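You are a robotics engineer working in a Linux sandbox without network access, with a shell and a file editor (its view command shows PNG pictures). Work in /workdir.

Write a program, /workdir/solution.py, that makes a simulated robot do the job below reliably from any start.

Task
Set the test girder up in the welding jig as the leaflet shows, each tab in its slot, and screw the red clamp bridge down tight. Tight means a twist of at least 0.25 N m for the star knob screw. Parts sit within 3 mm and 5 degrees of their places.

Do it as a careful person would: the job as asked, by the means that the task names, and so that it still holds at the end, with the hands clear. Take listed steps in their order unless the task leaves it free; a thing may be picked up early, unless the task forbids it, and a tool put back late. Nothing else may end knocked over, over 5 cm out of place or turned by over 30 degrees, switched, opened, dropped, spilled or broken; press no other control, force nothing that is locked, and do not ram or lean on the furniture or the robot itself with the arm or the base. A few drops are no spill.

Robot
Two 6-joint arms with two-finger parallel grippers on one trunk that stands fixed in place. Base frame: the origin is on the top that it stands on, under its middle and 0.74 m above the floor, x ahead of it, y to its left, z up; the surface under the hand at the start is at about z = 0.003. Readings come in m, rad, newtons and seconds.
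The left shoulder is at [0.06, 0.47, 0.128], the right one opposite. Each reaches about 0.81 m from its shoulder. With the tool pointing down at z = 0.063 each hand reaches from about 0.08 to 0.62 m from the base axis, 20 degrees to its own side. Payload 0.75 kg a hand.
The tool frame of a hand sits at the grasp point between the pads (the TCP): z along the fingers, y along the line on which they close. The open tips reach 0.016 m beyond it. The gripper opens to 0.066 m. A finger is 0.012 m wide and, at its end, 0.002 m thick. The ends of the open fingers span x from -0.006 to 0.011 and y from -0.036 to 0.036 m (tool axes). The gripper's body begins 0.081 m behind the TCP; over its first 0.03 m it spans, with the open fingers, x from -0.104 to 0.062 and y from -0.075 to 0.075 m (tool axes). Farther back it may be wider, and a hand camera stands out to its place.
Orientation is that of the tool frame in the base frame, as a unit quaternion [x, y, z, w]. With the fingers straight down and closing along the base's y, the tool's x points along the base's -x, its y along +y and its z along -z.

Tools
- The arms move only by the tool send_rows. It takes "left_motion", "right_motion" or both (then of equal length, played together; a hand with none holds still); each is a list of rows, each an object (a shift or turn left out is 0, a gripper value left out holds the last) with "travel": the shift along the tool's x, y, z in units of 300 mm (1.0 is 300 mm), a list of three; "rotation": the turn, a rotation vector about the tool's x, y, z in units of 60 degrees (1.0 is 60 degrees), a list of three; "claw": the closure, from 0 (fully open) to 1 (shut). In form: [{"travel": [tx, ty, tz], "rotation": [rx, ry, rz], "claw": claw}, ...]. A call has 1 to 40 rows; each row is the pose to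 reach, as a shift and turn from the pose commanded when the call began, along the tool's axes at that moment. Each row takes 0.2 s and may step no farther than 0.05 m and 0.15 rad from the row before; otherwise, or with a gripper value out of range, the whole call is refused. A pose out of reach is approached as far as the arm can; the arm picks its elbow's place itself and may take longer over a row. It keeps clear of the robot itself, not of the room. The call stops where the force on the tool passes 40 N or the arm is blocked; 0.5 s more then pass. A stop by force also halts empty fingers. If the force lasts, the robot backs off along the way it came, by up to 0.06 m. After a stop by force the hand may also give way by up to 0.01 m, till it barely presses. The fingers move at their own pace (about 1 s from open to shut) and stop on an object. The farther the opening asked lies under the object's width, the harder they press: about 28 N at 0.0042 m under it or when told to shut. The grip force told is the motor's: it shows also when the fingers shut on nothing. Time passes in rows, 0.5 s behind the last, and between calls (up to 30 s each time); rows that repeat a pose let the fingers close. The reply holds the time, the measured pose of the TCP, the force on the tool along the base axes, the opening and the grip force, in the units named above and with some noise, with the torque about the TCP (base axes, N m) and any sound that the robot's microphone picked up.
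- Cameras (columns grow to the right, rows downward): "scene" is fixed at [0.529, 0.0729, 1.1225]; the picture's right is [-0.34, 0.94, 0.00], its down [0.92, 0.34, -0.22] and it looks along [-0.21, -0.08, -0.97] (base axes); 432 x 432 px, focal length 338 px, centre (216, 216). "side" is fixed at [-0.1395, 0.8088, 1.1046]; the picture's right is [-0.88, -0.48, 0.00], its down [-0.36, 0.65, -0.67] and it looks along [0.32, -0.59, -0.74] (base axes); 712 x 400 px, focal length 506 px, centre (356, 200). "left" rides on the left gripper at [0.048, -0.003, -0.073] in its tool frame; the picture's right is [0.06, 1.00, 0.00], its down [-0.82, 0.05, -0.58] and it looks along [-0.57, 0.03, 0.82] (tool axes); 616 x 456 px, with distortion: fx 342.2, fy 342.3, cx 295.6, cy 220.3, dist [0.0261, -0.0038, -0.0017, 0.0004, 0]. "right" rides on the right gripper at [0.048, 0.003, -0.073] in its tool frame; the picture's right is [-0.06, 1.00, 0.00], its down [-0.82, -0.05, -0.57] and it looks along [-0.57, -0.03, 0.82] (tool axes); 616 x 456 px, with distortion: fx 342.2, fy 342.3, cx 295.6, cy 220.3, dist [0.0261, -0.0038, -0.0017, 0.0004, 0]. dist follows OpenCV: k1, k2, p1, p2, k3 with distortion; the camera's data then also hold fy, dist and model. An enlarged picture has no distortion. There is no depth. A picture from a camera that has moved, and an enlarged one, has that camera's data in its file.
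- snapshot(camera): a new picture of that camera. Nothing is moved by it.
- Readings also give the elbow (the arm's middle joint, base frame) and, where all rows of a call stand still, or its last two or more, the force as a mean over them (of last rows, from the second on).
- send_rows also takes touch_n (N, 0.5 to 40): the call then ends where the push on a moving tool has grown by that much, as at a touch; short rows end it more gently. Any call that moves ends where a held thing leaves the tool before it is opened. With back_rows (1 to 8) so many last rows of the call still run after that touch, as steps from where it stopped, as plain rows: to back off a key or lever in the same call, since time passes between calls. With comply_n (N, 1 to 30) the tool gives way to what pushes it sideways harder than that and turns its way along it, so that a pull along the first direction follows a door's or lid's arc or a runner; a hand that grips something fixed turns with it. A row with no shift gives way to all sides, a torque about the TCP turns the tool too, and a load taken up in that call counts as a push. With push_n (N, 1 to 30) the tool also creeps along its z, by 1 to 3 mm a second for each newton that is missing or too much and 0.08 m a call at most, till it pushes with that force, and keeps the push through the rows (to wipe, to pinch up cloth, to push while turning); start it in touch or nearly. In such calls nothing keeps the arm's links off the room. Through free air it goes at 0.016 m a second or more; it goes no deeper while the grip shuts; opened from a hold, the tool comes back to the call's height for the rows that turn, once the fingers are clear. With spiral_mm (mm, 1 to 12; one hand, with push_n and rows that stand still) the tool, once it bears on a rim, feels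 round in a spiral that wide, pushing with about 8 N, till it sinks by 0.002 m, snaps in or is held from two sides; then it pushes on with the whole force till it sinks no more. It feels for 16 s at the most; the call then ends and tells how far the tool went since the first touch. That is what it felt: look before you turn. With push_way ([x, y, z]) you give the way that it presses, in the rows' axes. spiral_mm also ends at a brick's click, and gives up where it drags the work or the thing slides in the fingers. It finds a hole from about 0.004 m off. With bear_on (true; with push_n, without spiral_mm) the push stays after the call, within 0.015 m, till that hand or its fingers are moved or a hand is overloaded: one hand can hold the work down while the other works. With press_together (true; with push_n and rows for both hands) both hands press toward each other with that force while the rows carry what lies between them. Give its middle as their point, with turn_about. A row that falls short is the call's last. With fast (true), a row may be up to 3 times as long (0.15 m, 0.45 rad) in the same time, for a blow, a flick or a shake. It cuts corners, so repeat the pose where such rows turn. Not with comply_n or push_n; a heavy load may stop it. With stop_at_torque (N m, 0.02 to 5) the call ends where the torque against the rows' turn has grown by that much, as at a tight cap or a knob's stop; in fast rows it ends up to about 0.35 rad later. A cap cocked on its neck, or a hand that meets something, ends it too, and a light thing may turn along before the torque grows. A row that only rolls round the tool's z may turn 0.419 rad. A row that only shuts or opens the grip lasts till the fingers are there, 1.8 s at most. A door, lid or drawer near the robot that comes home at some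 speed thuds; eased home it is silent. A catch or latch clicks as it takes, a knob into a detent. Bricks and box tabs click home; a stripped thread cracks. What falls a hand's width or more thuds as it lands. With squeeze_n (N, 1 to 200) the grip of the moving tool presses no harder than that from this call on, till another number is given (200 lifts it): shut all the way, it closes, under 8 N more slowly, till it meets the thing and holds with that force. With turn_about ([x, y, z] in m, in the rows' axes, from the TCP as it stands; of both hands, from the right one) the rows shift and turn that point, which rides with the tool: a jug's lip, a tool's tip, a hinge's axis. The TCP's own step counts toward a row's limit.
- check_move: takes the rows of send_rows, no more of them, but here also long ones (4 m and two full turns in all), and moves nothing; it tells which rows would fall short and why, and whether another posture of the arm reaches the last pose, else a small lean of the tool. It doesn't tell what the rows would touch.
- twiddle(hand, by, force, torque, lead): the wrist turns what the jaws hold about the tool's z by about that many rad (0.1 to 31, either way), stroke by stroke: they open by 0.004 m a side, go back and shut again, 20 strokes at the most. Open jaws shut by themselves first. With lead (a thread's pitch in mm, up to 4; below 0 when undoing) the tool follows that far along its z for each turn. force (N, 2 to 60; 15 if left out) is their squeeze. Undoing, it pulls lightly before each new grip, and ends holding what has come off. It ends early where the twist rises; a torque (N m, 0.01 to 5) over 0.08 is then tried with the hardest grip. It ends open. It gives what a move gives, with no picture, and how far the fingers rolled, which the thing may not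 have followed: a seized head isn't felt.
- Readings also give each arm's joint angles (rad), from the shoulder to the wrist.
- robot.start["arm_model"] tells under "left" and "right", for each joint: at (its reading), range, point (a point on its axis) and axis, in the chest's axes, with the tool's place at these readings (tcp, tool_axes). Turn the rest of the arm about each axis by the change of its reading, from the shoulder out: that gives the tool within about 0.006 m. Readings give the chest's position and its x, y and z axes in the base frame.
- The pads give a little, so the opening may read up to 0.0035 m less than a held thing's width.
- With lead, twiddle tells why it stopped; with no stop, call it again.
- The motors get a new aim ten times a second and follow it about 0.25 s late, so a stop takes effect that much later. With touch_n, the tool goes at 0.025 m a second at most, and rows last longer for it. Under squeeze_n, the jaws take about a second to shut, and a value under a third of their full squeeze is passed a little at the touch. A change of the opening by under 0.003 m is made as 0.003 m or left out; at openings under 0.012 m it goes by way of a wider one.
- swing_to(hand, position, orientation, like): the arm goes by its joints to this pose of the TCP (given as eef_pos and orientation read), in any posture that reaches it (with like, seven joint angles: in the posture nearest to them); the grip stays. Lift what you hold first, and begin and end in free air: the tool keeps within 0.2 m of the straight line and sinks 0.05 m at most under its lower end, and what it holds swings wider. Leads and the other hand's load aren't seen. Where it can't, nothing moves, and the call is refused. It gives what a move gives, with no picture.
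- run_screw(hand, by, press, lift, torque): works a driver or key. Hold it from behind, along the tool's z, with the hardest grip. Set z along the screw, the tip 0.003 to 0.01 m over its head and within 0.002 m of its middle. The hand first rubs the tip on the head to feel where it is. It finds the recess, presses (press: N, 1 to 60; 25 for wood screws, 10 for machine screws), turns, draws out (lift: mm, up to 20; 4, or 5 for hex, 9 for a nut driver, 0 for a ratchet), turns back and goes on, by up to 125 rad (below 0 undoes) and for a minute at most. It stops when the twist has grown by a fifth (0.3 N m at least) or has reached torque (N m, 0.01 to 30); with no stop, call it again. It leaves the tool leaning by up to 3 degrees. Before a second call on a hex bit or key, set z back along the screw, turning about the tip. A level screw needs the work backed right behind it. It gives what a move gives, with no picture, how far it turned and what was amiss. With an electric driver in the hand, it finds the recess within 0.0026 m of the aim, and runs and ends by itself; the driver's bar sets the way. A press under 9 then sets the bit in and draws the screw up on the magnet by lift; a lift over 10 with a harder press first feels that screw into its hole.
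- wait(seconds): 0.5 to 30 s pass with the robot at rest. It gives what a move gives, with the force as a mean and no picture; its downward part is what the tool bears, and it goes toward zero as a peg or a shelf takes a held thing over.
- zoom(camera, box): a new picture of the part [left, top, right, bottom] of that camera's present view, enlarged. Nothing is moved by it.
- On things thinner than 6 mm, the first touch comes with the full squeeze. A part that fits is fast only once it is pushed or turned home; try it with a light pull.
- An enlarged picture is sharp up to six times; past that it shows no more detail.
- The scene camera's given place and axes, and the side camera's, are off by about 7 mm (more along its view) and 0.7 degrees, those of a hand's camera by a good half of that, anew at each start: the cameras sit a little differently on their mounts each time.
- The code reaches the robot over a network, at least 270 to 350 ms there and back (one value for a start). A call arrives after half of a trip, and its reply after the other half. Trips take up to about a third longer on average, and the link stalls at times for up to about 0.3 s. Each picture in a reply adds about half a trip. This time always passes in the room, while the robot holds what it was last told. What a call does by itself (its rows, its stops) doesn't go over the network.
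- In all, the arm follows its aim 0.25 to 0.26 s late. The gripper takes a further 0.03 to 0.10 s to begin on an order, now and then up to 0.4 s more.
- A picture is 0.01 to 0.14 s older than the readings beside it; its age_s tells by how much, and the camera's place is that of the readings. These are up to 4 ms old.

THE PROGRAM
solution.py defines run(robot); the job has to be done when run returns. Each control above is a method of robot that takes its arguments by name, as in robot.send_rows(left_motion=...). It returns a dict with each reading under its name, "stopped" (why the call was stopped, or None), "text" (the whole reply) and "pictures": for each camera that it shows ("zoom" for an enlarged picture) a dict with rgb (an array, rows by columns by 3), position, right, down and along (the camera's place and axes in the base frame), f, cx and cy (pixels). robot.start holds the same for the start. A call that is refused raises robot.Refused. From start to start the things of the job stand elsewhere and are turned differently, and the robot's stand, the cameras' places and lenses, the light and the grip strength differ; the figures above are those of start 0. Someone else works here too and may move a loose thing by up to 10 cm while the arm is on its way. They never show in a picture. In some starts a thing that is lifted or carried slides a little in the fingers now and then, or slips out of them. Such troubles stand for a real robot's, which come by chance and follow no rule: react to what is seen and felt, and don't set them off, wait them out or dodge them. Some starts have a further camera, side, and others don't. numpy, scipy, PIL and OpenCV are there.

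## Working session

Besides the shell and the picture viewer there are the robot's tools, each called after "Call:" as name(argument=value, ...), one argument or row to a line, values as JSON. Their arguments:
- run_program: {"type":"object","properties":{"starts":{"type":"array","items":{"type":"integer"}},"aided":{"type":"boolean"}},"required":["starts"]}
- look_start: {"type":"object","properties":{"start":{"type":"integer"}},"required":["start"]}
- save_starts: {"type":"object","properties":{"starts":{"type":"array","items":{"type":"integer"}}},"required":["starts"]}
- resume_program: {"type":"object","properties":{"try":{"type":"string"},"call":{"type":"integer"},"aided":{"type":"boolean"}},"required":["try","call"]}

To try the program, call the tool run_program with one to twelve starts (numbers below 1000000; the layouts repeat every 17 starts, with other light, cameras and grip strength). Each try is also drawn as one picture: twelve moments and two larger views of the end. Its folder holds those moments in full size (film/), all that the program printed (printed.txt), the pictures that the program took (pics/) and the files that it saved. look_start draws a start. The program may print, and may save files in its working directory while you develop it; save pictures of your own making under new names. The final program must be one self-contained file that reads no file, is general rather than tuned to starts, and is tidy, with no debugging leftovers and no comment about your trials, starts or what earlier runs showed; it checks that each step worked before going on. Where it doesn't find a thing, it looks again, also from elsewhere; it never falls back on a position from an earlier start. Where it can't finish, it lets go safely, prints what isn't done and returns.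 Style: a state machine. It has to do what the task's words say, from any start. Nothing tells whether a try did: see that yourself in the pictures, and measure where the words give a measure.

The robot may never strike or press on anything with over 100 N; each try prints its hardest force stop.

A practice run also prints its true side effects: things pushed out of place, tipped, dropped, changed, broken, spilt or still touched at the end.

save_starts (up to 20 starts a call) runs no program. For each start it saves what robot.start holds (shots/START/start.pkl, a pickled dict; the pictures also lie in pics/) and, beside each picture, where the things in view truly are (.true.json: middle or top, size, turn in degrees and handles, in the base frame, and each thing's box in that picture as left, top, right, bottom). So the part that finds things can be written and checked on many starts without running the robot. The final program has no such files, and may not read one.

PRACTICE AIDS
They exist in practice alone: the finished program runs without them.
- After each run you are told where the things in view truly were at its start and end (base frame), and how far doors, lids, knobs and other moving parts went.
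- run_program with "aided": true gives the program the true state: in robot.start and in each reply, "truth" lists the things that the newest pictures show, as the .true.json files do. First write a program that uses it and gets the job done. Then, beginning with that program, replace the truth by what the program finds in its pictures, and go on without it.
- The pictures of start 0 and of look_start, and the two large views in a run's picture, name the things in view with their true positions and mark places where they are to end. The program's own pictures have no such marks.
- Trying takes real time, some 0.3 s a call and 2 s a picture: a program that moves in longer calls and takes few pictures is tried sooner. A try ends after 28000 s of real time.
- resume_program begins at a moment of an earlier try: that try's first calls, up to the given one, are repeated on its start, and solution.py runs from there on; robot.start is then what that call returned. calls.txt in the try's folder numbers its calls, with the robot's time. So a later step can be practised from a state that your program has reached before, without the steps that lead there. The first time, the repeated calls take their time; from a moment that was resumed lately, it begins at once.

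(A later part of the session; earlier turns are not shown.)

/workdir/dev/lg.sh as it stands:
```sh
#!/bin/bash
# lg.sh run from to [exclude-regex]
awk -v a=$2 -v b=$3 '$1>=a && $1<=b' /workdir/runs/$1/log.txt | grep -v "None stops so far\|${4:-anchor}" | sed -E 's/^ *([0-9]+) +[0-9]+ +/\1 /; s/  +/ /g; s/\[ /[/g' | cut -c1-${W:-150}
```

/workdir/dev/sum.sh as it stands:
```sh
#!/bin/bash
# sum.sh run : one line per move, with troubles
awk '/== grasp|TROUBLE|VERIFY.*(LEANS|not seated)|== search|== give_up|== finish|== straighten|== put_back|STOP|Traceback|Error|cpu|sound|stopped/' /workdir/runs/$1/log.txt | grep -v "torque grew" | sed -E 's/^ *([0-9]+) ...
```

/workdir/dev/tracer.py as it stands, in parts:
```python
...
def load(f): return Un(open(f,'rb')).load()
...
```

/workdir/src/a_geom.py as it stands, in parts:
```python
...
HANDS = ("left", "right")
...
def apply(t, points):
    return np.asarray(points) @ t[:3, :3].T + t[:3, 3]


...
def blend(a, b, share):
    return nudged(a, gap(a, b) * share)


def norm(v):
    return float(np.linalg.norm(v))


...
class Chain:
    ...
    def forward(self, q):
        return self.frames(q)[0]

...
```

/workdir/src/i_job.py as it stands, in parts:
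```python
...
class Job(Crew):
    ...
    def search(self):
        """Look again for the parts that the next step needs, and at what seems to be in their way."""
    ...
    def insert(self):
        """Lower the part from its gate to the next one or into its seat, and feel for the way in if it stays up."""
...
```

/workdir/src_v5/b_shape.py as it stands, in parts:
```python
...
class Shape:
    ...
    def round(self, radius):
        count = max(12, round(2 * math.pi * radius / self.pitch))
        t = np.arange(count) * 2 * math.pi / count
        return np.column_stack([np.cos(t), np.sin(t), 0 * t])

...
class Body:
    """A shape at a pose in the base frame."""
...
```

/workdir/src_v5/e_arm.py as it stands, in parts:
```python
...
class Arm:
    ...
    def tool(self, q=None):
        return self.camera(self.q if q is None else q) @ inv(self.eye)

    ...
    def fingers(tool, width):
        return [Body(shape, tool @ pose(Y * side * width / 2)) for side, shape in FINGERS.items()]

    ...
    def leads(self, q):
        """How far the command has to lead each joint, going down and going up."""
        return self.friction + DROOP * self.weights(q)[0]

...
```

```bash
cd /workdir; cat src/b_shape.py | sed -n 95,205p; cat > /tmp/t2.py <<'E'
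import sys,re; sys.path.insert(0,'/workdir/dev')
from tracer import *
class R: start=pickle.load(open('/workdir/shots/3/start.pkl','rb'))
arms={h:Arm(R,h) for h in HANDS}
D=[d for d in pickle.load(open('/tmp/D.pkl','rb')) if d[1][0]=='base']
a=arms['left']; S=a.foot.place
def cloud(b): return apply(b.pose,b.shape.skin if hasattr(b.shape,'skin') else b.shape.points)
print([k for k in vars(FINGERS[1])])
E
python /tmp/t2.py
```

```text
                n = int(max(norm(b - a), norm(c - b), norm(a - c)) / (grain * MM)) + 1
                i, j = np.tril_indices(n + 1)
                cloud.append(a + np.outer(i - j, b - a) / n + np.outer(j, c - a) / n)
        cloud = np.vstack(cloud)
        thinned = cloud[np.unique(np.rint(cloud / (grain * MM)), axis=0, return_index=True)[1]]
        self.cloud = np.vstack([thinned] + self.corners)
        self.samples = np.vstack(self.samples) if self.samples else np.zeros((0, 18))
        self.planes = np.vstack(self.solids)
        self.starts = np.cumsum([0] + [len(s) for s in self.solids[:-1]])
        self.hull = np.vstack(self.corners)
        self.middle = (self.hull.min(0) + self.hull.max(0)) / 2
        self.half = np.ptp(self.hull, axis=0) / 2
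        self.radius = np.linalg.norm(self.hull - self.middle, axis=1).max()
        return self

    def outline(self, eye):
        """Edge samples facing an eye given in the shape's frame: point, tangent, inward, paint, weight, pitch."""
        s = self.samples
        ray = units(eye - s[:, :3])
        a, b = (ray * s[:, 6:9]).sum(1), (ray * s[:, 9:12]).sum(1)
        marking = (s[:, 6:9] * s[:, 9:12]).sum(1) > 0.999
        crease = (a > 0) & (b > 0) & ~marking
        keep = np.where(marking, a > 0.2, np.where(crease, np.minimum(a, b) > 0.15, np.maximum(a, b) > 0))
        rows = [np.column_stack([s[:, :6], s[:, 12:15], np.where(crease, PLAIN, s[:, 15]),
                                 s[:, 16] * np.where(crease, 0.05 if self.paint == BLACK else 0.6, 1.0), s[:, 17]])[keep]]
        for base, radius, low, high, paint, weight, pitch in self.flanks:
            toward = (eye - base) * (1, 1, 0)
            if norm(toward) < radius * 1.2:
                continue
            count = max(2, round((high - low) / pitch))
            levels = low + (np.arange(count) + 0.5) / count * (high - low)
            for side in (-1, 1):
                out = rot(Z * side * math.acos(radius / norm(toward))) @ unit(toward)
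                rows.append(np.column_stack([base + out * radius + levels[:, None] * Z,
                                             np.tile(np.r_[Z, -out, paint, weight, pitch], (count, 1))]))
        return np.vstack(rows)

    def hides(self, eye, points, grown=-0.25 * MM):
        """Which of the points lie behind a solid, seen from the eye (both in the shape's frame)."""
        start = self.planes[:, :3] @ eye + self.planes[:, 3] - grown
        slope = (points - eye) @ self.planes[:, :3].T
        t = -start / np.where(np.abs(slope) < 1e-12, 1e-12, slope)
        enter = np.maximum.reduceat(np.where(slope < 0, t, -np.inf), self.starts, axis=1)
        leave = np.minimum.reduceat(np.where(slope >= 0, t, np.inf), self.starts, axis=1)
        return (np.maximum(enter, 0) < np.minimum(leave, 1)).any(1)

    def distance(self, points, most):
        """About how far the nearest of the points is from a solid, up to `most`; below zero inside."""
        points = points[(np.abs(points - self.middle) < self.half + most).all(1)]
        if not len(points):
            return most
        beyond = points @ self.planes[:, :3].T + self.planes[:, 3]
        return min(most, float(np.maximum.reduceat(beyond, self.starts, axis=1).min()))


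class Body:
    """A shape at a pose in the base frame."""

    def __init__(self, shape, at, name=""):
        self.shape, self.pose, self.name = shape, at, name

    @property
    def place(self):
        return self.pose[:3, 3]

    @property
    def middle(self):
        return apply(self.pose, self.shape.middle)

    def hides(self, eye, points, grown=-0.25 * MM):
        rays = units(points - eye)
        away = self.middle - eye
        near = np.linalg.norm(np.cross(rays, away), axis=1) < self.shape.radius + abs(grown)
        out = np.zeros(len(points), bool)
        if near.any():
            back = inv(self.pose)
            out[near] = self.shape.hides(apply(back, eye), apply(back, points[near]), grown)
        return out

    @property
    def bottom(self):
        return float((self.shape.hull @ self.pose[2, :3]).min() + self.pose[2, 3])

    @property
    def toes(self):
        """Its lowest corners, in its own frame."""
        return self.shape.hull[apply(self.pose, self.shape.hull)[:, 2] < self.bottom + 0.5 * MM]

    def distance(self, other, most):
        """About how far the two bodies are apart, up to `most`."""
        if norm(self.middle - other.middle) > self.shape.radius + other.shape.radius + most:
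            return most
        across = inv(self.pose) @ other.pose
        if (np.abs(apply(across, other.shape.middle) - self.shape.middle)
                > self.shape.half + np.abs(across[:3, :3]) @ other.shape.half + most).any():
            return most
        small, large = sorted((self, other), key=lambda body: body.shape.radius)
        across = inv(large.pose) @ small.pose
        most = large.shape.distance(apply(across, small.shape.cloud), most)
        return small.shape.distance(apply(inv(across), large.shape.cloud), most)


def room(movers, obstacles, most):
    """The least distance of some bodies from the obstacles and from the table, up to `most`."""
    places = np.array([body.middle for body in obstacles]).reshape(-1, 3)
    sizes = np.array([body.shape.radius for body in obstacles])
    for mover in movers:
        most = min(most, mover.bottom)
        for i in np.flatnonzero(np.linalg.norm(places - mover.middle, axis=1) < sizes + mover.shape.radius + most):
            most = mover.distance(obstacles[i], most)
    return most
['paint', 'pitch', 'solids', 'corners', 'samples', 'flanks', 'filling', 'cloud', 'planes', 'starts', 'hull', 'middle', 'half', 'radius']
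```

```bash
cd /workdir; cat > /tmp/t2.py <<'E'
import sys,re; sys.path.insert(0,'/workdir/dev')
from tracer import *
class R: start=pickle.load(open('/workdir/shots/3/start.pkl','rb'))
arms={h:Arm(R,h) for h in HANDS}
D=[d for d in pickle.load(open('/tmp/D.pkl','rb')) if d[1][0]=='base']
a=arms['left']; S=a.foot.place
def rad(t,H,which):
    B=a.fingers(t,OPEN)+([Body(PALM,t)] if which else [])
    P=np.vstack([apply(b.pose,b.shape.cloud) for b in B]); P=P[P[:,2]<H]
    return np.linalg.norm((P-S)[:,:2],axis=1).min()*1000 if len(P) else 999
for H in (.06,.07,.08,.09,.1):
    r=np.array([rad(blend(t,u,.5),H,0) for h,tag,t,u in D if tag[2]<0.1])
    print(H,np.percentile(r,(5,25,50,75,95)).round())
for h,tag,t,u in D:
    print(tag[1:],[round(rad(blend(t,u,.5),H,0)) for H in (.06,.07,.08,.09,.1)],[round(rad(blend(t,u,.5),H,1)) for H in (.1,.12)]) if tag[1]==0 else 0
job,_,_=load('runs/023_start86/ck/0388_grasp.pkl')
p=job.move.pick; a=p.arm; print(a.faults[10:13],job.arms[1].faults[10:13],np.degrees(a.faults[:6]))
t=a.chain.forward(p.q+a.leads(p.q).mean(0)); print(t[:3,3],p.tool[:3,3],[round(rad(t,H,0)) for H in (.06,.07,.08,.09,.1)])
E
python /tmp/t2.py
```

```text
0.06 [111. 116. 120. 124. 162.]
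0.07 [109. 113. 116. 120. 154.]
0.08 [106. 110. 112. 116. 147.]
0.09 [102. 107. 110. 114. 147.]
0.1 [ 98. 105. 107. 113. 146.]
(0, 0.02, 0, 0) [121, 120, 119, 118, 117] [67, 67]
(0, 0.02, 0, -30) [163, 155, 148, 148, 148] [93, 93]
(0, 0.02, 0, 30) [102, 102, 102, 102, 102] [102, 92]
(0, 0.02, 45, 0) [119, 116, 114, 112, 109] [109, 71]
(0, 0.02, 45, -30) [124, 116, 107, 107, 107] [71, 71]
(0, 0.02, 45, 30) [113, 113, 113, 113, 113] [113, 113]
(0, 0.02, 90, 0) [112, 109, 106, 103, 100] [100, 93]
(0, 0.02, 90, -30) [122, 119, 117, 114, 111] [111, 104]
(0, 0.02, 90, 30) [127, 124, 121, 119, 116] [116, 109]
(0, 0.02, 135, 0) [120, 117, 113, 111, 108] [108, 85]
(0, 0.02, 135, -30) [111, 111, 111, 111, 111] [111, 111]
(0, 0.02, 135, 30) [124, 113, 106, 106, 106] [94, 87]
(0, 0.02, 180, 30) [222, 212, 205, 205, 205] [103, 103]
(0, 0.02, 270, 0) [112, 109, 106, 103, 100] [100, 93]
(0, 0.02, 270, -30) [122, 119, 117, 114, 111] [107, 104]
(0, 0.02, 270, 30) [122, 119, 116, 114, 111] [107, 103]
(0, 0.04, 0, 0) [123, 122, 121, 120, 119] [119, 67]
(0, 0.04, 0, -30) [176, 168, 163, 155, 148] [95, 93]
(0, 0.04, 0, 30) [112, 112, 112, 112, 112] [112, 112]
(0, 0.04, 45, 0) [124, 121, 119, 116, 114] [114, 109]
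(0, 0.04, 45, -30) [126, 116, 109, 101, 92] [59, 58]
(0, 0.04, 45, 30) [113, 113, 113, 113, 113] [113, 113]
(0, 0.04, 90, 0) [119, 115, 112, 109, 106] [106, 100]
(0, 0.04, 90, -30) [113, 110, 107, 104, 102] [102, 96]
(0, 0.04, 90, 30) [117, 115, 112, 109, 107] [107, 101]
(0, 0.04, 135, 0) [121, 118, 115, 112, 109] [109, 103]
(0, 0.04, 135, -30) [111, 111, 111, 111, 111] [111, 111]
(0, 0.04, 135, 30) [142, 131, 124, 113, 106] [98, 94]
(0, 0.04, 180, 30) [241, 235, 227, 217, 210] [118, 108]
(0, 0.04, 270, 0) [119, 115, 112, 109, 106] [106, 100]
(0, 0.04, 270, -30) [117, 115, 112, 109, 107] [107, 98]
(0, 0.04, 270, 30) [112, 110, 107, 104, 102] [102, 93]
(0, 0.07, 0, 0) [118, 116, 114, 113, 112] [112, 110]
(0, 0.07, 0, -30) [146, 138, 130, 123, 115] [115, 47]
(0, 0.07, 0, 30) [114, 112, 112, 112, 112] [112, 112]
(0, 0.07, 45, 0) [122, 119, 113, 109, 107] [107, 102]
(0, 0.07, 45, -30) [132, 124, 113, 106, 96] [96, 43]
(0, 0.07, 45, 30) [116, 113, 113, 113, 113] [113, 113]
(0, 0.07, 90, 0) [116, 111, 107, 104, 100] [100, 94]
(0, 0.07, 90, -30) [119, 115, 110, 108, 105] [105, 99]
(0, 0.07, 90, 30) [126, 119, 115, 112, 110] [110, 104]
(0, 0.07, 135, 0) [123, 117, 111, 107, 103] [103, 98]
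(0, 0.07, 135, -30) [108, 107, 107, 106, 106] [106, 106]
(0, 0.07, 135, 30) [138, 122, 110, 102, 92] [78, 73]
(0, 0.07, 270, 0) [116, 111, 107, 104, 100] [100, 94]
(0, 0.07, 270, -30) [124, 120, 115, 113, 110] [110, 104]
(0, 0.07, 270, 30) [121, 114, 110, 107, 105] [105, 99]
(0, 0.11, 0, -30) [999, 999, 999, 999, 103] [103, 88]
(0, 0.11, 45, -30) [999, 999, 999, 999, 103] [103, 84]
(0, 0.11, 45, 30) [999, 999, 999, 999, 66] [66, 63]
(0, 0.11, 90, 0) [999, 999, 999, 999, 61] [61, 52]
(0, 0.11, 90, -30) [999, 999, 999, 999, 69] [69, 61]
(0, 0.11, 90, 30) [999, 999, 999, 999, 66] [66, 56]
(0, 0.11, 135, 30) [999, 999, 999, 999, 109] [109, 81]
(0, 0.11, 270, 0) [999, 999, 999, 999, 61] [61, 52]
(0, 0.11, 270, -30) [999, 999, 999, 999, 64] [64, 56]
(0, 0.11, 270, 30) [999, 999, 999, 999, 71] [71, 61]
(0, 0.16, 45, -30) [999, 999, 999, 999, 999] [999, 999]
(0, 0.16, 135, 30) [999, 999, 999, 999, 999] [999, 999]
[ 0.02 -0.02 -0.  ] [ 0.02 -0.02 -0.  ] [-0.38 -0.32  0.51  0.57 -0.23  0.85]
[0.23 0.49 0.03] [0.24 0.47 0.04] [122, 119, 116, 112, 110]
```

```bash
cd /workdir; cat >> /tmp/t2.py <<'E'
print('----')
np.set_printoptions(precision=4)
for l in open('runs/023_start86/lead.txt').readlines()[-26:]:
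    w=l.split(); v=np.array(w[2:],float)
    if w[0]=='left':
        t=a.chain.forward(v[:6]+v[6:12]); 
        if t[2,3]<0.07: print(t[:3,3],a.chain.forward(v[:6])[:3,3],a.tool(v[:6])[:3,3],np.degrees(t[:3,2]).round(1),[round(rad(t,H,0)) for H in (.06,.07,.08,.09,.1)],round(rad(t,.12,1)))
print(a.chain.shoulder,S)
E
python /tmp/t2.py | sed -n '/----/,$p'; sed -n 401,402p runs/023_start86/calls.txt | cut -c1-600; python - <<'E'
import pickle
s=pickle.load(open('/workdir/shots/3/start.pkl','rb')); print(s['arm_model']['left']['joints'][0] if 'joints' in s['arm_model']['left'] else list(s['arm_model']['left'].items())[:2])
E
```

```text
----
[0.2261 0.4886 0.0535] [0.2257 0.4881 0.0553] [0.24   0.4726 0.0546] [ -0.5  -0.2 -57.3] [123, 119, 115, 113, 110] 103
[0.227  0.4932 0.0543] [0.2265 0.4937 0.0545] [0.2403 0.478  0.0534] [ -0.2 -10.3 -56.4] [125, 121, 118, 115, 112] 105
[0.2282 0.4936 0.0549] [0.227  0.4938 0.0559] [0.2408 0.4781 0.0548] [ -0.3 -10.3 -56.4] [126, 122, 120, 116, 113] 107
[0.2276 0.4824 0.0557] [0.2275 0.4814 0.0566] [0.2423 0.4658 0.0562] [ -0.4   9.9 -56.4] [125, 120, 117, 114, 111] 104
[0.2269 0.4827 0.0558] [0.2268 0.4826 0.0563] [0.2416 0.4671 0.0559] [ -0.5   9.8 -56.4] [124, 119, 116, 113, 110] 104
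[0.06   0.4701 0.128 ] [0.06 0.47 0.  ]
401 871.6 s send_rows
402 872.6 s swing_to
[('at', [0.63321, -0.15045, 0.0, 1.32226, -0.00052, 1.97746, 0.63094]), ('range', [[-3.05433, 3.05433], [-1.81514, 1.22173], [0.0, 0.0], [0.03491, 3.10669], [-3.05433, 3.05433], [-1.8326, 2.19911], [-3.05433, 3.05433]])]
```

```bash
cd /workdir; dev/sum.sh 023_start85; W=200 dev/lg.sh 023_start85 225 330
```

```text
13 cpu 22 s
56 cpu 10 s
58 R disc [271 -488 27] -> jig [50 -75 0] lean 0/0 c0.2
95 R disc [430 -92 27] -> jig [0 -125 0] lean 0/0 c0.3
127 R disc [184 -423 27] -> jig [-50 -75 0] lean 10/10 c0.4
162 R disc [556 -381 27] -> jig [50 75 0] lean 19/20 c0.4
197 R disc [551 -315 27] -> jig [-50 75 0] lean 10/9 c0.5
236 R disc [57 -128 27] -> jig [0 125 0] lean 30/29 c1.1
246 call send_rows {} stopped in row 5 (R hand): the held thing left the tool; the commanded pose is now the measured one stopped 
247 !! TROUBLE the R arm stopped: stopped in row 5 (right hand): the held thing left the tool; the commanded pose is now the measu
248 == search 
253 R disc [56 -130 27] -> jig [0 125 0] lean 30/29 c1.1
256 !! TROUBLE the disc is no longer where it was
262 L disc [87 -53 32] -> jig [0 125 0] lean 43/29 c1.0
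276 call send_rows {} stopped in row 4 (L hand): the held thing left the tool; the commanded pose is now the measured one stopped 
277 !! TROUBLE the L arm stopped: stopped in row 4 (left hand): the held thing left the tool; the commanded pose is now the measur
278 == search 
280 == search 
282 == search 
282 STOP
226 advance right 5 short -0.0 miss [0.4 0. -0. ] [0. 0.1 0. ]° w41.6 F [2. 5. 8.]
228 track r+l stop disc True g0 m116/112/110/109 s0.71 a119 st4.5 [-0.9 -1.8 0.2] [-0.1 -0.4 -0. ]° at [203.9 81.5 37.2] 
228 GAUGE toes [0.5 0.2 0.2] turn [0. 0.1 0. ] hold [-0.1 -0.3 -0.6] [0.1 0.1 -0.1]°
228 == release 
230 claw right 60.8 -> 60.7 moved [0.2 0.4 0.6] [0. -0. 0.1]°
231 follow right 2 miss [-0.3 0.6 5.7] [0.2 -0.1 0. ]° at [207. 76. 99.] w60.7 F [0. 1. -6.]
231 == verify 
233 track r+l stop disc True g1 m156/164 s0.72 a148 st1.4 [-0. 0. -0.5] [-0. -0.1 -120.3]° at [203.6 81.1 37.2] 
233 VERIFY stop disc seated [0.3 -0.3 0. ] [0. 0. 0.]°
233 == choose 
233 == inspect right stop disc [56. -128. 27.] -> jig [0. 125. 0.] lean 30/29 cost 1.1
234 follow right 1 miss [0.7 -0. 0.2] [0.3 -0.3 0.2]° at [115. -156. 153.] w60.7 F [7. 9. -2.]
235 claw right 66.0 -> 65.5 moved [0.1 -0.4 0.2] [-0.1 0. -0.1]°
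236 find stop disc 1.1s 0.79[56. -128. 26.] t0
236 track r stop disc True g0 m44 s0.72 a48 st0.0 [-0. 0. -0.] [0.1 -0. -0. ]° at [56.3 -128.1 25.8] 
236 == grasp right stop disc [57. -128. 27.] -> jig [0. 125. 0.] lean 30/29 cost 1.1
237 follow right 2 miss [0.3 0.2 -1.1] [-0.2 0.1 -0.1]° at [90. -137. 74.] w65.5 F [1. 2. 4.]
238 claw right 60.8 -> 60.7 moved [-1.4 -0.2 0. ] [-0.1 0. 0. ]°
239 track r stop disc True g0 m109/103 s0.87 a92 st0.4 [-0.4 -0. -0.7] [-0.2 0.6 0. ]° at [56.5 -128.2 26.4] 
240 follow right 3 miss [0.2 0.6 -0.4] [-0.3 -0.1 -0. ]° at [78. -133. 53.] w60.7 F [2. 1. 5.]
244 advance right 4 short -0.2 miss [0.2 -0.6 -0.5] [-0.2 -0. 0.1]° w60.7 F [1. 0. 4.]
245 claw right 0.0 -> 41.9 moved [-0.1 0.2 -0.4] [0.1 -0. -0. ]°
246 call send_rows {} stopped in row 5 (right hand): the held thing left the tool; the commanded pose is now the measured one stopped in row 5 (right hand): the held thing left the tool; the commanded
247 sync right OK [-0.1 -0.1 0.2] [-0.1 0.1 0. ]°
247 !! TROUBLE the right arm stopped: stopped in row 5 (right hand): the held thing left the tool; the commanded pose is now the measured one
247 == recover 
248 call wait {'seconds': 1} None 
248 == choose 
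248 == search 
249 follow right 2 miss [-1.5 -0.6 0.5] [0.2 0.2 0. ]° at [147. -178. 235.] w0.0 F [-0. 0. -6.]
250 claw right 66.0 -> 66.1 moved [0.4 -0.4 0.7] [0.1 -0.3 0. ]°
251 find stop disc 1.1s 0.82[56. -130. 27.] t0
251 == choose 
251 == inspect right stop disc [56. -130. 27.] -> jig [0. 125. 0.] lean 30/29 cost 1.1
252 follow right 1 miss [0.3 -0.1 -1.2] [-0.2 -0.2 0.3]° at [115. -158. 152.] w66.1 F [1. 0. 5.]
253 find stop disc 1.0s 0.81[56. -130. 26.] t0
253 track r stop disc True g0 m46 s0.74 a49 st0.0 [-0. 0. -0.] [0. 0.1 0. ]° at [55.9 -129.9 25.6] 
253 == grasp right stop disc [56. -130. 27.] -> jig [0. 125. 0.] lean 30/29 cost 1.1
254 follow right 2 miss [-0. 0.2 0.8] [0.2 0.1 -0.2]° at [90. -139. 76.] w66.1 F [2. 0. 4.]
255 claw right 60.8 -> 61.0 moved [-0.3 -0.1 -1. ] [-0.2 0. 0.1]°
256 track r stop disc False g0 m-65/-67 s0.00 a0 st0.1 at [56.5 -130.1 27.1] 
256 !! TROUBLE the stop disc is no longer where it was
256 == recover 
257 call wait {'seconds': 1} None 
258 claw right 61.0 -> 61.0 moved [-0. -0.1 -0.2] [0. 0. 0.]°
259 follow right 2 miss [0.9 -1. -0.5] [-0.4 -0.2 -0. ]° at [112. -147. 113.] w61.0 F [0. 0. -7.]
259 == choose 
259 == inspect right stop disc [56. -130. 27.] -> jig [0. 125. 0.] lean 20/20 cost 1.4
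260 follow right 1 miss [0.7 0.5 -0.7] [0.1 -0.2 -0. ]° at [116. -157. 153.] w61.0 F [-1. 0. -6.]
261 claw right 66.0 -> 66.1 moved [0.3 0. 0.5] [0.1 -0. -0. ]°
262 find stop disc 0.1s
262 find stop disc 0.6s 0.64[86. -51. 29.] t53
262 track r stop disc True g0 m19 s0.68 a28 st0.4 [1. -1.7 3. ] [-0.4 0.3 -0.1]° at [87. -52.8 32.2] 
262 == grasp left stop disc [87. -53. 32.] -> jig [0. 125. 0.] lean 43/29 cost 1.0
263 follow right 1 miss [0.1 -0.2 -1. ] [0.3 -0.2 -0. ]° at [166. -727. 250.] w66.1 F [1. -1. -6.]
264 follow left 2 miss [-0.3 -0.2 -1.4] [0.1 -0.1 -0.3]° at [124. -38. 74.] w66.1 F [-5. 11. 0.]
265 claw left 60.8 -> 61.0 moved [-0.2 -0.4 -0.1] [0. 0. 0.1]°
266 track l stop disc True g1 m-62/94 s0.86 a88 st2.6 [-4.1 5.9 -11.2] [1.2 -0.1 -0.5]° at [83. -47. 21.1] 
267 follow left 3 miss [-0.1 0.9 -1.4] [0.1 -0. 0.2]° at [105. -40. 45.] w61.0 F [2. -3. 4.]
271 advance left 4 short 2.1 miss [0.6 1.8 1.6] [0.1 -0. 0.2]° w60.3 F [1. 6. 8.]
272 advance left 1 short 2.0 miss [0.6 1.6 1.6] [0. 0.1 0.2]° w60.3 F [2. 3. 9.]
273 claw left 0.0 -> 41.9 moved [-2.7 -0.1 -4.2] [0.2 0.4 -0.1]°
274 follow left 1 miss [-0.7 0.5 -2.9] [0.4 0.1 -0.1]° at [91. -45. 46.] w41.9 F [-0. 0. -8.]
274 == carry 
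275 track l stop disc True g0 m100/96/-57/92 s0.82 a86 st1.0 [-0.4 0.1 -0.5] [-0.2 -0.3 0.4]° at [81.7 -46.4 37.9] 
275 HOLD [0.1 -0.7 0.8] [-0.1 -0.5 -0.2]°
276 call send_rows {} stopped in row 4 (left hand): the held thing left the tool; the commanded pose is now the measured one stopped in row 4 (left hand): the held thing left the tool; the commanded p
277 sync left OK [0. -0. 0.1] [0. -0. 0.]°
277 !! TROUBLE the left arm stopped: stopped in row 4 (left hand): the held thing left the tool; the commanded pose is now the measured one
277 == recover 
278 call wait {'seconds': 1} None 
278 == choose 
278 == search 
279 follow right 1 miss [-1.5 -1.6 3.3] [0.7 0.3 -0.1]° at [285. -184. 251.] w66.1 F [-7. -6. -4.]
280 find stop disc 1.2s 0.62[58. -24. 27.] t179
280 == choose 
280 == search 
281 follow right 1 miss [-0. -0.7 2.5] [0.3 -0.5 0.4]° at [139. -153. 186.] w66.1 F [7. 8. 3.]
282 find stop disc 1.1s 0.67[49. -24. 25.] t175
282 track r stop disc True g0 m17 s0.74 a21 st0.5 [-1.6 3. -3.4] [-0.4 -0.4 0. ]° at [47.5 -21.3 21.3] 
282 == choose 
282 == search 
282 STOP
```

```bash
cd /workdir; ls runs/023_start85/pics | tail -5; ls runs/023_start85/; python dev/show.py 023_start85 2 600 280:full 282:full
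```

```text
315_left.png
320_right.json
320_right.png
323_right.json
323_right.png
calls.txt
ck
film
film.png
fit
lead.txt
log.txt
pics
printed.txt
solution.py
```

View /tmp/s.png

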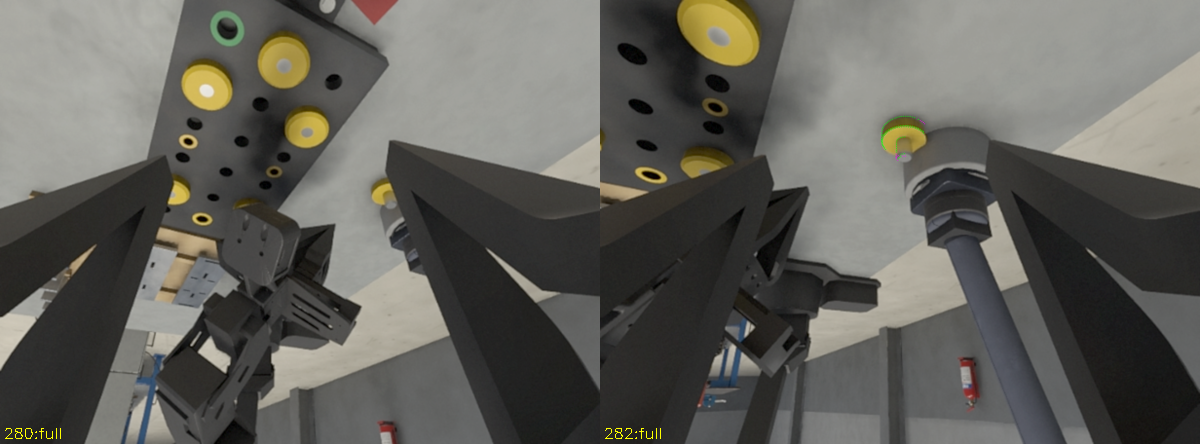

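```bash
cd /workdir; dev/sum.sh 023_start89 | cut -c1-110; n=$(grep -n "grasp.*bottom flange" runs/023_start89/log.txt | head -1 | awk '{print $2}'); W=190 dev/lg.sh 023_start89 $n $((n+50)) "anchor\|track.*disc" | head -70
```

```text
13 cpu 20 s
55 cpu 8 s
57 R disc [524 -499 27] -> jig [50 -75 0] lean 0/0 c0.2
98 R disc [398 -333 27] -> jig [0 -125 0] lean 0/0 c0.2
133 R disc [600 -473 27] -> jig [50 75 0] lean 0/0 c0.3
173 R disc [378 -74 27] -> jig [-50 -75 0] lean 0/0 c0.3
205 R disc [303 -678 27] -> jig [0 125 0] lean 9/10 c0.4
239 cpu 17 s
242 R disc [299 -317 23] -> table [430 -31 17] lean 2/38 c6.4
256 !! TROUBLE the disc can't be set as it is held
257 == put_back 
266 VERIFY disc not seated [3.3 1.6 2 ] [0.5 -0.3 -0.2]°
266 cpu 14 s
269 R disc [412 -326 21] -> table [397 -108 17] lean 33/5 c3.3
295 VERIFY disc not seated [6.1 -3.9 -0 ] [5 6.2 10.9]°
297 R disc [400 -116 21] -> jig [-50 75 0] lean 26/29 c0.8
342 R brass stud [427 -399 79] -> jig [50 -125 0] lean 0/0 c0.1
375 L bottom flange [195 184 22] -> jig [0 0 0] lean 29/29 c1.5
411 !! TROUBLE the bottom flange does not go into its seat
412 == put_back 
436 VERIFY bottom flange not seated [-0.6 -2.3 -0.4] [0 0.1 -0.3]°
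438 L bottom flange [195 182 23] -> jig [0 0 0] lean 29/29 c1.5
448 !! TROUBLE the bottom flange can't be set as it is held
449 == put_back 
473 VERIFY bottom flange not seated [0.9 -0.9 -0.1] [0 -0 0.2]°
475 L bottom flange [196 183 23] -> jig [0 0 0] lean 30/29 c2.0
505 !! TROUBLE the bottom flange does not go into its seat
506 == put_back 
508 call send_rows {} stopped in row 3 (L hand): the force on the tool passed its limit at 40 N (the readings 
509 !! TROUBLE the L arm stopped: stopped in row 3 (left hand): the force on the tool passed its limit at 40 N
510 == put_back 
542 VERIFY bottom flange not seated [0.8 -1.3 0 ] [0.1 0 0.1]°
544 L bottom flange [196 183 23] -> jig [0 0 0] lean 30/29 c2.0
582 !! TROUBLE the bottom flange does not go into its seat
583 == put_back 
585 call send_rows {} stopped in row 3 (L hand): the force on the tool passed its limit at 40 N (the readings 
586 !! TROUBLE the L arm stopped: stopped in row 3 (left hand): the force on the tool passed its limit at 40 N
586 STOP
375 track l top flange True g0 m73 s0.63 a82 st0.3 [0.4 -0.2 0. ] [0.1 -0.2 0.1]° at [285. 184.7 23. ] 
375 track l bottom flange True g0 m165/162 s0.83 a142 st1.4 [-0.1 0.2 -1. ] [0.4 0.4 0. ]° at [195.1 184.4 22. ] 
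375 == grasp left bottom flange [195. 184. 22.] -> jig [0. 0. 0.] lean 29/29 cost 1.5
376 follow left 1 miss [1.5 -2.3 0.5] [-0.2 -0.3 -0.4]° at [197. 215. 72.] w66.0 F [5. -7. -1.]
377 claw left 66.0 -> 66.0 moved [-0. 0.2 -0.1] [0.1 -0. 0.1]°
378 track l bottom flange True g0 m226/219 s0.78 a199 st0.3 [-0.2 -0.1 -0. ] [0.1 -0.4 -0.1]° at [194.8 184.3 22. ] 
379 follow left 3 miss [-2.1 0.5 -2.2] [0.5 0.1 0.1]° at [193. 206. 49.] w66.0 F [1. 0. 4.]
380 follow left 3 miss [-0.6 0.3 -0.5] [-0. 0.2 -0.1]° at [194. 206. 50.] w66.0 F [2. -0. 6.]
383 advance left 3 short -0.5 miss [-1.7 1.6 -1.4] [0.3 0.1 0. ]° w66.0 F [0. 1. 4.]
384 claw left 0.0 -> 55.6 moved [-0. -0.5 0.2] [-0.2 -0.1 -0.1]°
385 follow left 1 miss [-1. 2.1 -1.5] [0.3 0.2 -0.5]° at [192. 199. 51.] w55.6 F [2. -1. -12.]
385 == carry 
386 track l bottom flange True g0 m118/114/112/111 s0.70 a116 st1.2 [-0.1 0.6 0.3] [-0.7 0.5 -0.1]° at [192.8 186.1 41.3] 
386 HOLD [0.7 -0.8 -0.6] [-0.3 0.7 0.1]°
387 follow right 1 miss [0.7 -0.9 -0.8] [0.1 0.2 0.1]° at [223. -737. 250.] w41.8 F [0. 1. -8.]
388 follow left 2 miss [-2.9 -0.4 -6.3] [0.8 0.3 -0.2]° at [247. -139. 71.] w55.6 F [-5. 19. -4.]
389 follow right 1 miss [2.3 0.7 -0.6] [-0. -0.7 0. ]° at [371. -245. 139.] w41.8 F [-7. -3. 1.]
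390 claw right 66.0 -> 65.8 moved [0.3 0.4 0.1] [0.1 -0.1 -0. ]°
392 track l+r bottom flange True g0 m331/327/324/323 s0.79 a285 st2.4 [-0.8 0.9 -0.5] [0.2 -0.3 0.3]° at [247.4 -153.4 61.7] 
392 GAUGE toes [-2.2 -2.5 28.7] turn [0.5 -0.2 0.1] hold [1.9 1. 1.4] [0.4 0.1 0.1]°
392 == line_up 
393 follow left 3 miss [-0.5 2.4 -7.3] [0.8 0.3 -0.1]° at [249. -134. 55.] w55.6 F [2. -6. -2.]
394 follow left 3 miss [-0.2 1.8 -7.1] [0.4 0. 0.1]° at [250. -134. 56.] w55.6 F [2. -7. -2.]
395 follow left 3 miss [0.2 0.9 -1.5] [0.4 0.2 -0.2]° at [250. -135. 61.] w55.6 F [0. -2. -3.]
397 track l+r bottom flange True g1 m365/368/365/365 s0.82 a309 st1.0 [0.2 3.3 -0.2] [0.3 0.1 0.2]° at [250.6 -147.6 51.2] 
397 GAUGE toes [1.1 3.2 18.3] turn [0.6 0.3 -0.1] hold [-2. -0.8 -1. ] [0.1 -0.2 -0.1]°
398 follow left 3 miss [-0. 0.5 -0.1] [0.1 -0.1 -0.1]° at [249. -138. 63.] w55.6 F [1. -4. -1.]
400 track l+r bottom flange True g0 m351/347/345/343 s0.79 a298 st2.0 [-0.6 1. -0.1] [0.1 0.1 0. ]° at [248.8 -150.4 52.7] 
400 GAUGE toes [-0.8 0.4 19.7] turn [0.1 -0. -0.2] hold [0.1 0.1 0.2] [-0. -0. -0.]°
400 == insert 
405 advance left 5 short 1.9 miss [0.8 -0.9 1.9] [-0.1 -0.2 -0.1]° w55.6 F [2. -4. 7.]
407 track l+r bottom flange True g0 m295/291/290/288 s0.77 a257 st2.0 [-0.6 1.2 0.1] [-0.1 0.1 0. ]° at [250.6 -151.7 35.4] 
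407 GAUGE toes [1. -0.9 2.4] turn [-0.3 -0.2 -0.1] hold [-0.2 0.3 -0.6] [0. 0.3 -0.1]°
408 follow left 1 miss [-0.4 1.4 -7.1] [0.7 0.4 0.1]° at [250. -138. 56.] w55.6 F [1. -1. -12.]
409 follow left 1 miss [0.1 -0.5 -3.3] [0.4 -0.2 -0.1]° at [250. -140. 60.] w55.6 F [0. -1. -11.]
411 track l+r bottom flange True g0 m330/326/324/322 s0.77 a285 st1.1 [-0.3 0.8 -0. ] [0.2 -0.1 -0.1]° at [250.8 -151.9 51.5] 
411 GAUGE toes [1.3 -1.1 18.5] turn [0.1 -0.6 -0.3] hold [0.7 -0.1 -0.6] [0.1 -0.1 0.2]°
411 !! TROUBLE the bottom flange does not go into its seat
411 == recover 
412 call wait {'seconds': 1} None 
412 == put_back 
413 follow left 1 miss [-2. 3.4 -3.9] [0.6 0.3 -0.2]° at [248. -136. 79.] w55.6 F [2. -2. -11.]
414 follow left 2 miss [3.5 -2.5 5.8] [-0.6 -0.7 -0.1]° at [198. 194. 63.] w55.6 F [5. -8. -7.]
415 follow right 1 miss [1.5 -0.1 1.2] [-0. 0.3 0.2]° at [277. 54. 132.] w65.8 F [-7. -12. -2.]
417 track l bottom flange True g0 m115/113/111/111 s0.70 a117 st2.7 [-0.4 1.1 -1.5] [0.2 0.9 -0.1]° at [197.9 181.6 53.1] 
417 track r bottom flange True g0 m176/172 s0.76 a158 st1.0 [0.1 1. 0.4] [-0. -0.3 -0.1]° at [198. 182.7 53.6] 
417 GAUGE toes [2.9 -1.5 30.6] turn [-0.4 -0.2 -0.4] hold [-0.8 0.3 0.8] [-0.8 -0.1 -0.3]°
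417 == line_up 
418 follow left 3 miss [0.5 -0.8 0.1] [0. -0.4 0.2]° at [196. 196. 53.] w55.6 F [0. -0. 2.]
419 follow left 3 miss [-0.3 -0.6 -0.1] [-0. 0. -0.3]° at [195. 196. 52.] w55.6 F [-0. 1. 1.]
420 follow left 3 miss [0.2 -0.3 -0.2] [0.1 -0. 0.1]° at [195. 196. 52.] w55.6 F [0. -0. 1.]
422 track l bottom flange True g0 m119/114/112/111 s0.70 a117 st1.1 [-0.1 0.8 -0.4] [-0. 0.1 0. ]° at [195.8 183.8 42.8] 
422 track r bottom flange True g0 m198/194 s0.78 a173 st0.4 [-0.1 -0.3 -0.5] [0.1 -0. 0. ]° at [195.7 183.4 42.3] 
422 GAUGE toes [0.5 -0.7 19.3] turn [0.1 0. 0.1] hold [0.2 -0.4 0. ] [-0.1 0.1 0. ]°
423 follow left 3 miss [-0.2 -0.2 -0.7] [-0.1 0.1 -0.1]° at [194. 196. 52.] w55.6 F [1. -0. 1.]
425 track l bottom flange True g0 m119/115/112/111 s0.71 a117 st1.7 [-0.4 0.9 -0.5] [0.1 0. 0.1]° at [194.7 183.8 42. ] 
425 track r bottom flange True g0 m200/196 s0.79 a174 st0.3 [0.1 -0. 0.5] [-0. 0. 0.]° at [194.7 183.8 42.5] 
425 GAUGE toes [-0.5 -0.4 19.5] turn [-0. 0.1 0. ] hold [-0. 0.3 0.4] [0.1 -0.1 -0.1]°
425 == insert 
```

```bash
cd /workdir; W=190 dev/lg.sh 023_start86 140 175 "anchor" | head -60
```

```text
141 track r+l stop disc True g0 m165/161/159/158 s0.72 a153 st1.2 [-0.4 0.2 0.3] [0.2 -0.1 0. ]° at [339.8 63. 81.8] 
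141 GAUGE toes [-1.6 5.5 44.8] turn [0.7 -0.5 -0.3] hold [0.5 -1.5 -0. ] [-0.1 0.1 -0.1]°
141 == line_up 
142 follow right 3 miss [-0.9 -2. -4.8] [-0.8 0.3 0.1]° at [342. 48. 67.] w41.4 F [13. 25. 0.]
143 follow right 3 miss [0.3 -2.3 -1.5] [-0.5 0.2 0.1]° at [343. 48. 70.] w41.4 F [6. 13. -2.]
144 follow right 3 miss [0.2 -1.3 -4.4] [-0.2 0.2 -0. ]° at [343. 48. 67.] w41.4 F [12. 26. -0.]
146 track r+l stop disc True g0 m151/148/147/145 s0.70 a146 st2.7 [1.1 -0.2 0.4] [0.3 0.1 -0. ]° at [341.7 55.2 57.7] 
146 GAUGE toes [0. -2.7 20.7] turn [-0.1 0.2 -0. ] hold [-1.2 0.1 -0.6] [-0. 0.1 0. ]°
147 follow right 3 miss [0.1 -0.5 0.6] [0.1 -0.1 -0. ]° at [343. 51. 72.] w41.4 F [12. 24. 0.]
149 track r+l stop disc True g0 m155/153/150/151 s0.70 a149 st2.8 [1. 1.1 -0. ] [0.3 0.1 0. ]° at [341.7 57.6 62.5] 
149 GAUGE toes [0.1 -0.2 25.5] turn [0.2 0. -0. ] hold [-0.1 -0.3 0.2] [0.1 0.1 0.1]°
149 == insert 
151 advance right 2 short 20.2 miss [1.7 -0.3 20.2] [0.5 -0. -0.2]° w41.4 F [10. 20. -0.]
153 track r+l stop disc True g0 m147/143/141/140 s0.69 a145 st3.4 [1.3 1.1 0.2] [0.1 0.1 0. ]° at [343.1 57.5 57.1] 
153 GAUGE toes [1.5 -0.1 20.1] turn [0.5 -0. -0.2] hold [-0.1 0.1 0. ] [0. -0. -0.]°
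154 follow right 1 miss [0.3 -0.8 -1.5] [-0.1 0.1 0. ]° at [344. 50. 70.] w41.4 F [4. 8. -5.]
156 track r+l stop disc True g0 m154/151/149/148 s0.71 a149 st3.1 [1.2 1.1 0.2] [-0.1 0.1 0. ]° at [343.4 56.9 60.9] 
156 GAUGE toes [1.9 -0.9 23.9] turn [0.2 0. -0.2] hold [-0. -0.1 -0.4] [-0. -0.2 -0. ]°
156 == line_up 
157 follow right 3 miss [0.1 -0.4 2.2] [0.1 -0.1 -0.1]° at [343. 51. 74.] w41.4 F [5. 12. -2.]
159 track r+l stop disc True g0 m149/146/144/143 s0.70 a146 st3.3 [1.2 1.2 -0.2] [0.4 0.2 0. ]° at [341.8 57.8 63.9] 
159 GAUGE toes [0.2 0.1 26.9] turn [0.3 0. -0.1] hold [0.2 0.2 0.5] [0. 0.2 -0.1]°
159 == insert 
163 advance right 4 short 16.6 miss [0.4 0.4 16.6] [0.6 -0.2 -0.2]° w41.4 F [6. 13. -1.]
164 call send_rows {'push_n': 7, 'push_way': [-0.18, -0.0, 0.98], 'spiral_mm': 2.5} stopped in row 3 (right hand): the force on the tool passed its limit at 40 N (the readings are from after
165 sync right OK [-0. -0.1 0.1] [0. -0. -0.]°
167 track r+l stop disc True g0 m156/152/152/149 s0.75 a143 st2.8 [1. 0.4 0.3] [-1.2 0.4 -0. ]° at [341.9 58.2 37.3] 
167 GAUGE toes [0.4 0.3 0.3] turn [-0.2 -0.2 0.3] hold [-0.7 -0.2 -0.2] [0.2 -1.4 0. ]°
167 == release 
169 claw right 60.8 -> 60.4 moved [-0.1 0.2 0.2] [0.2 -0. -0. ]°
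170 follow right 2 miss [-1. -0.8 0.7] [0.1 -0.1 0. ]° at [342. 42. 92.] w60.4 F [-1. -2. -6.]
170 == verify 
172 track r+l stop disc True g1 m201/211 s0.80 a174 st1.0 [-0.1 -0. -0.3] [-0. 0.3 119.6]° at [341.9 58.2 37.2] 
172 VERIFY stop disc seated [0.3 0.3 0. ] [0. 0. 0.]°
172 == choose 
172 == inspect right stop disc [183. -288. 27.] -> jig [-50. -75. 0.] lean 0/0 cost 2.1
173 follow right 2 miss [3.2 4.3 0.6] [0.3 -0.2 -0. ]° at [149. -317. 175.] w60.4 F [3. 8. 3.]
174 claw right 66.0 -> 66.1 moved [-0.1 -1. -0. ] [0.1 -0.2 0. ]°
175 track r stop disc True g0 m63 s0.82 a62 st3.4 [2.1 0.8 -2.1] [1.8 -9.3 -0.1]° at [114.1 -283. 25.6] 
175 track r stop disc None g0 m-inf s0.00 a0 st0.0 at [126.3 -194. 27.2] 
175 find stop disc 1.1s 0.86[183. -288. 26.] t0
175 track r stop disc True g0 m52 s0.79 a52 st0.0 [0. 0. -0.] [0. -0. 0.]° at [183.4 -287.8 26.3] 
175 == grasp right stop disc [183. -288. 27.] -> jig [-50. -75. 0.] lean 0/0 cost 2.0
```

```bash
cd /workdir; cat > /tmp/t3.py <<'E'
import re,glob,numpy as np
rows=[]
for d in glob.glob('runs/02[23]_start*'):
    L=[l for l in open(d+'/log.txt') if ' follow ' in l]; Q=open(d+'/lead.txt').readlines()
    if len(L)!=len(Q): print(d,len(L),len(Q)); continue
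    for l,q in zip(L,Q):
        F=np.array(re.search(r'F \[(.*)\]',l)[1].split(),float); m=np.array(re.search(r'miss \[([^\]]*)\]',l)[1].split(),float)
        v=np.array(q.split()[2:],float); rows.append((v[2],np.linalg.norm(F),np.linalg.norm(m),' 3 miss' in l))
R=np.array(rows)
for a,b in zip([0,.6,.7,.8,.9,1,1.1,1.2,1.4,1.7],[.6,.7,.8,.9,1,1.1,1.2,1.4,1.7,3]):
    s=R[(R[:,0]>=a)&(R[:,0]<b)]
    if len(s): p=s[s[:,3]>0]; print(a,b,len(s),np.percentile(s[:,1],(50,90,100)).round(),len(p),np.percentile(p[:,2],(50,90)).round(1) if len(p) else '')
E
python /tmp/t3.py; grep -n "crook" src/a_geom.py
```

```text
0 0.6 11 [20. 26. 26.] 0 
0.6 0.7 21 [21. 26. 27.] 4 [3.3 5. ]
0.7 0.8 30 [22. 28. 29.] 16 [2.5 4.4]
0.8 0.9 34 [15. 22. 24.] 14 [1.9 4.1]
0.9 1 141 [11. 28. 35.] 76 [2.6 8.7]
1 1.1 82 [16. 27. 34.] 42 [2.7 9. ]
1.1 1.2 84 [ 8. 18. 36.] 26 [ 1.4 19.1]
1.2 1.4 186 [ 7. 16. 19.] 93 [1.6 3.2]
1.4 1.7 207 [ 7. 13. 16.] 77 [1.2 3.2]
1.7 3 514 [ 7. 12. 15.] 149 [1.2 2.4]
124:        self.crook = angle(upper, Z) * np.sign(upper @ np.cross(model["axis"][1], Z)) - model["at"][1]
134:        elbow = self.shoulder + waist @ rot(Y * (q[1] + self.crook)) @ Z * self.upper
163:        arm_joints = [waist, lean - self.crook, bend + self.crook]
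```

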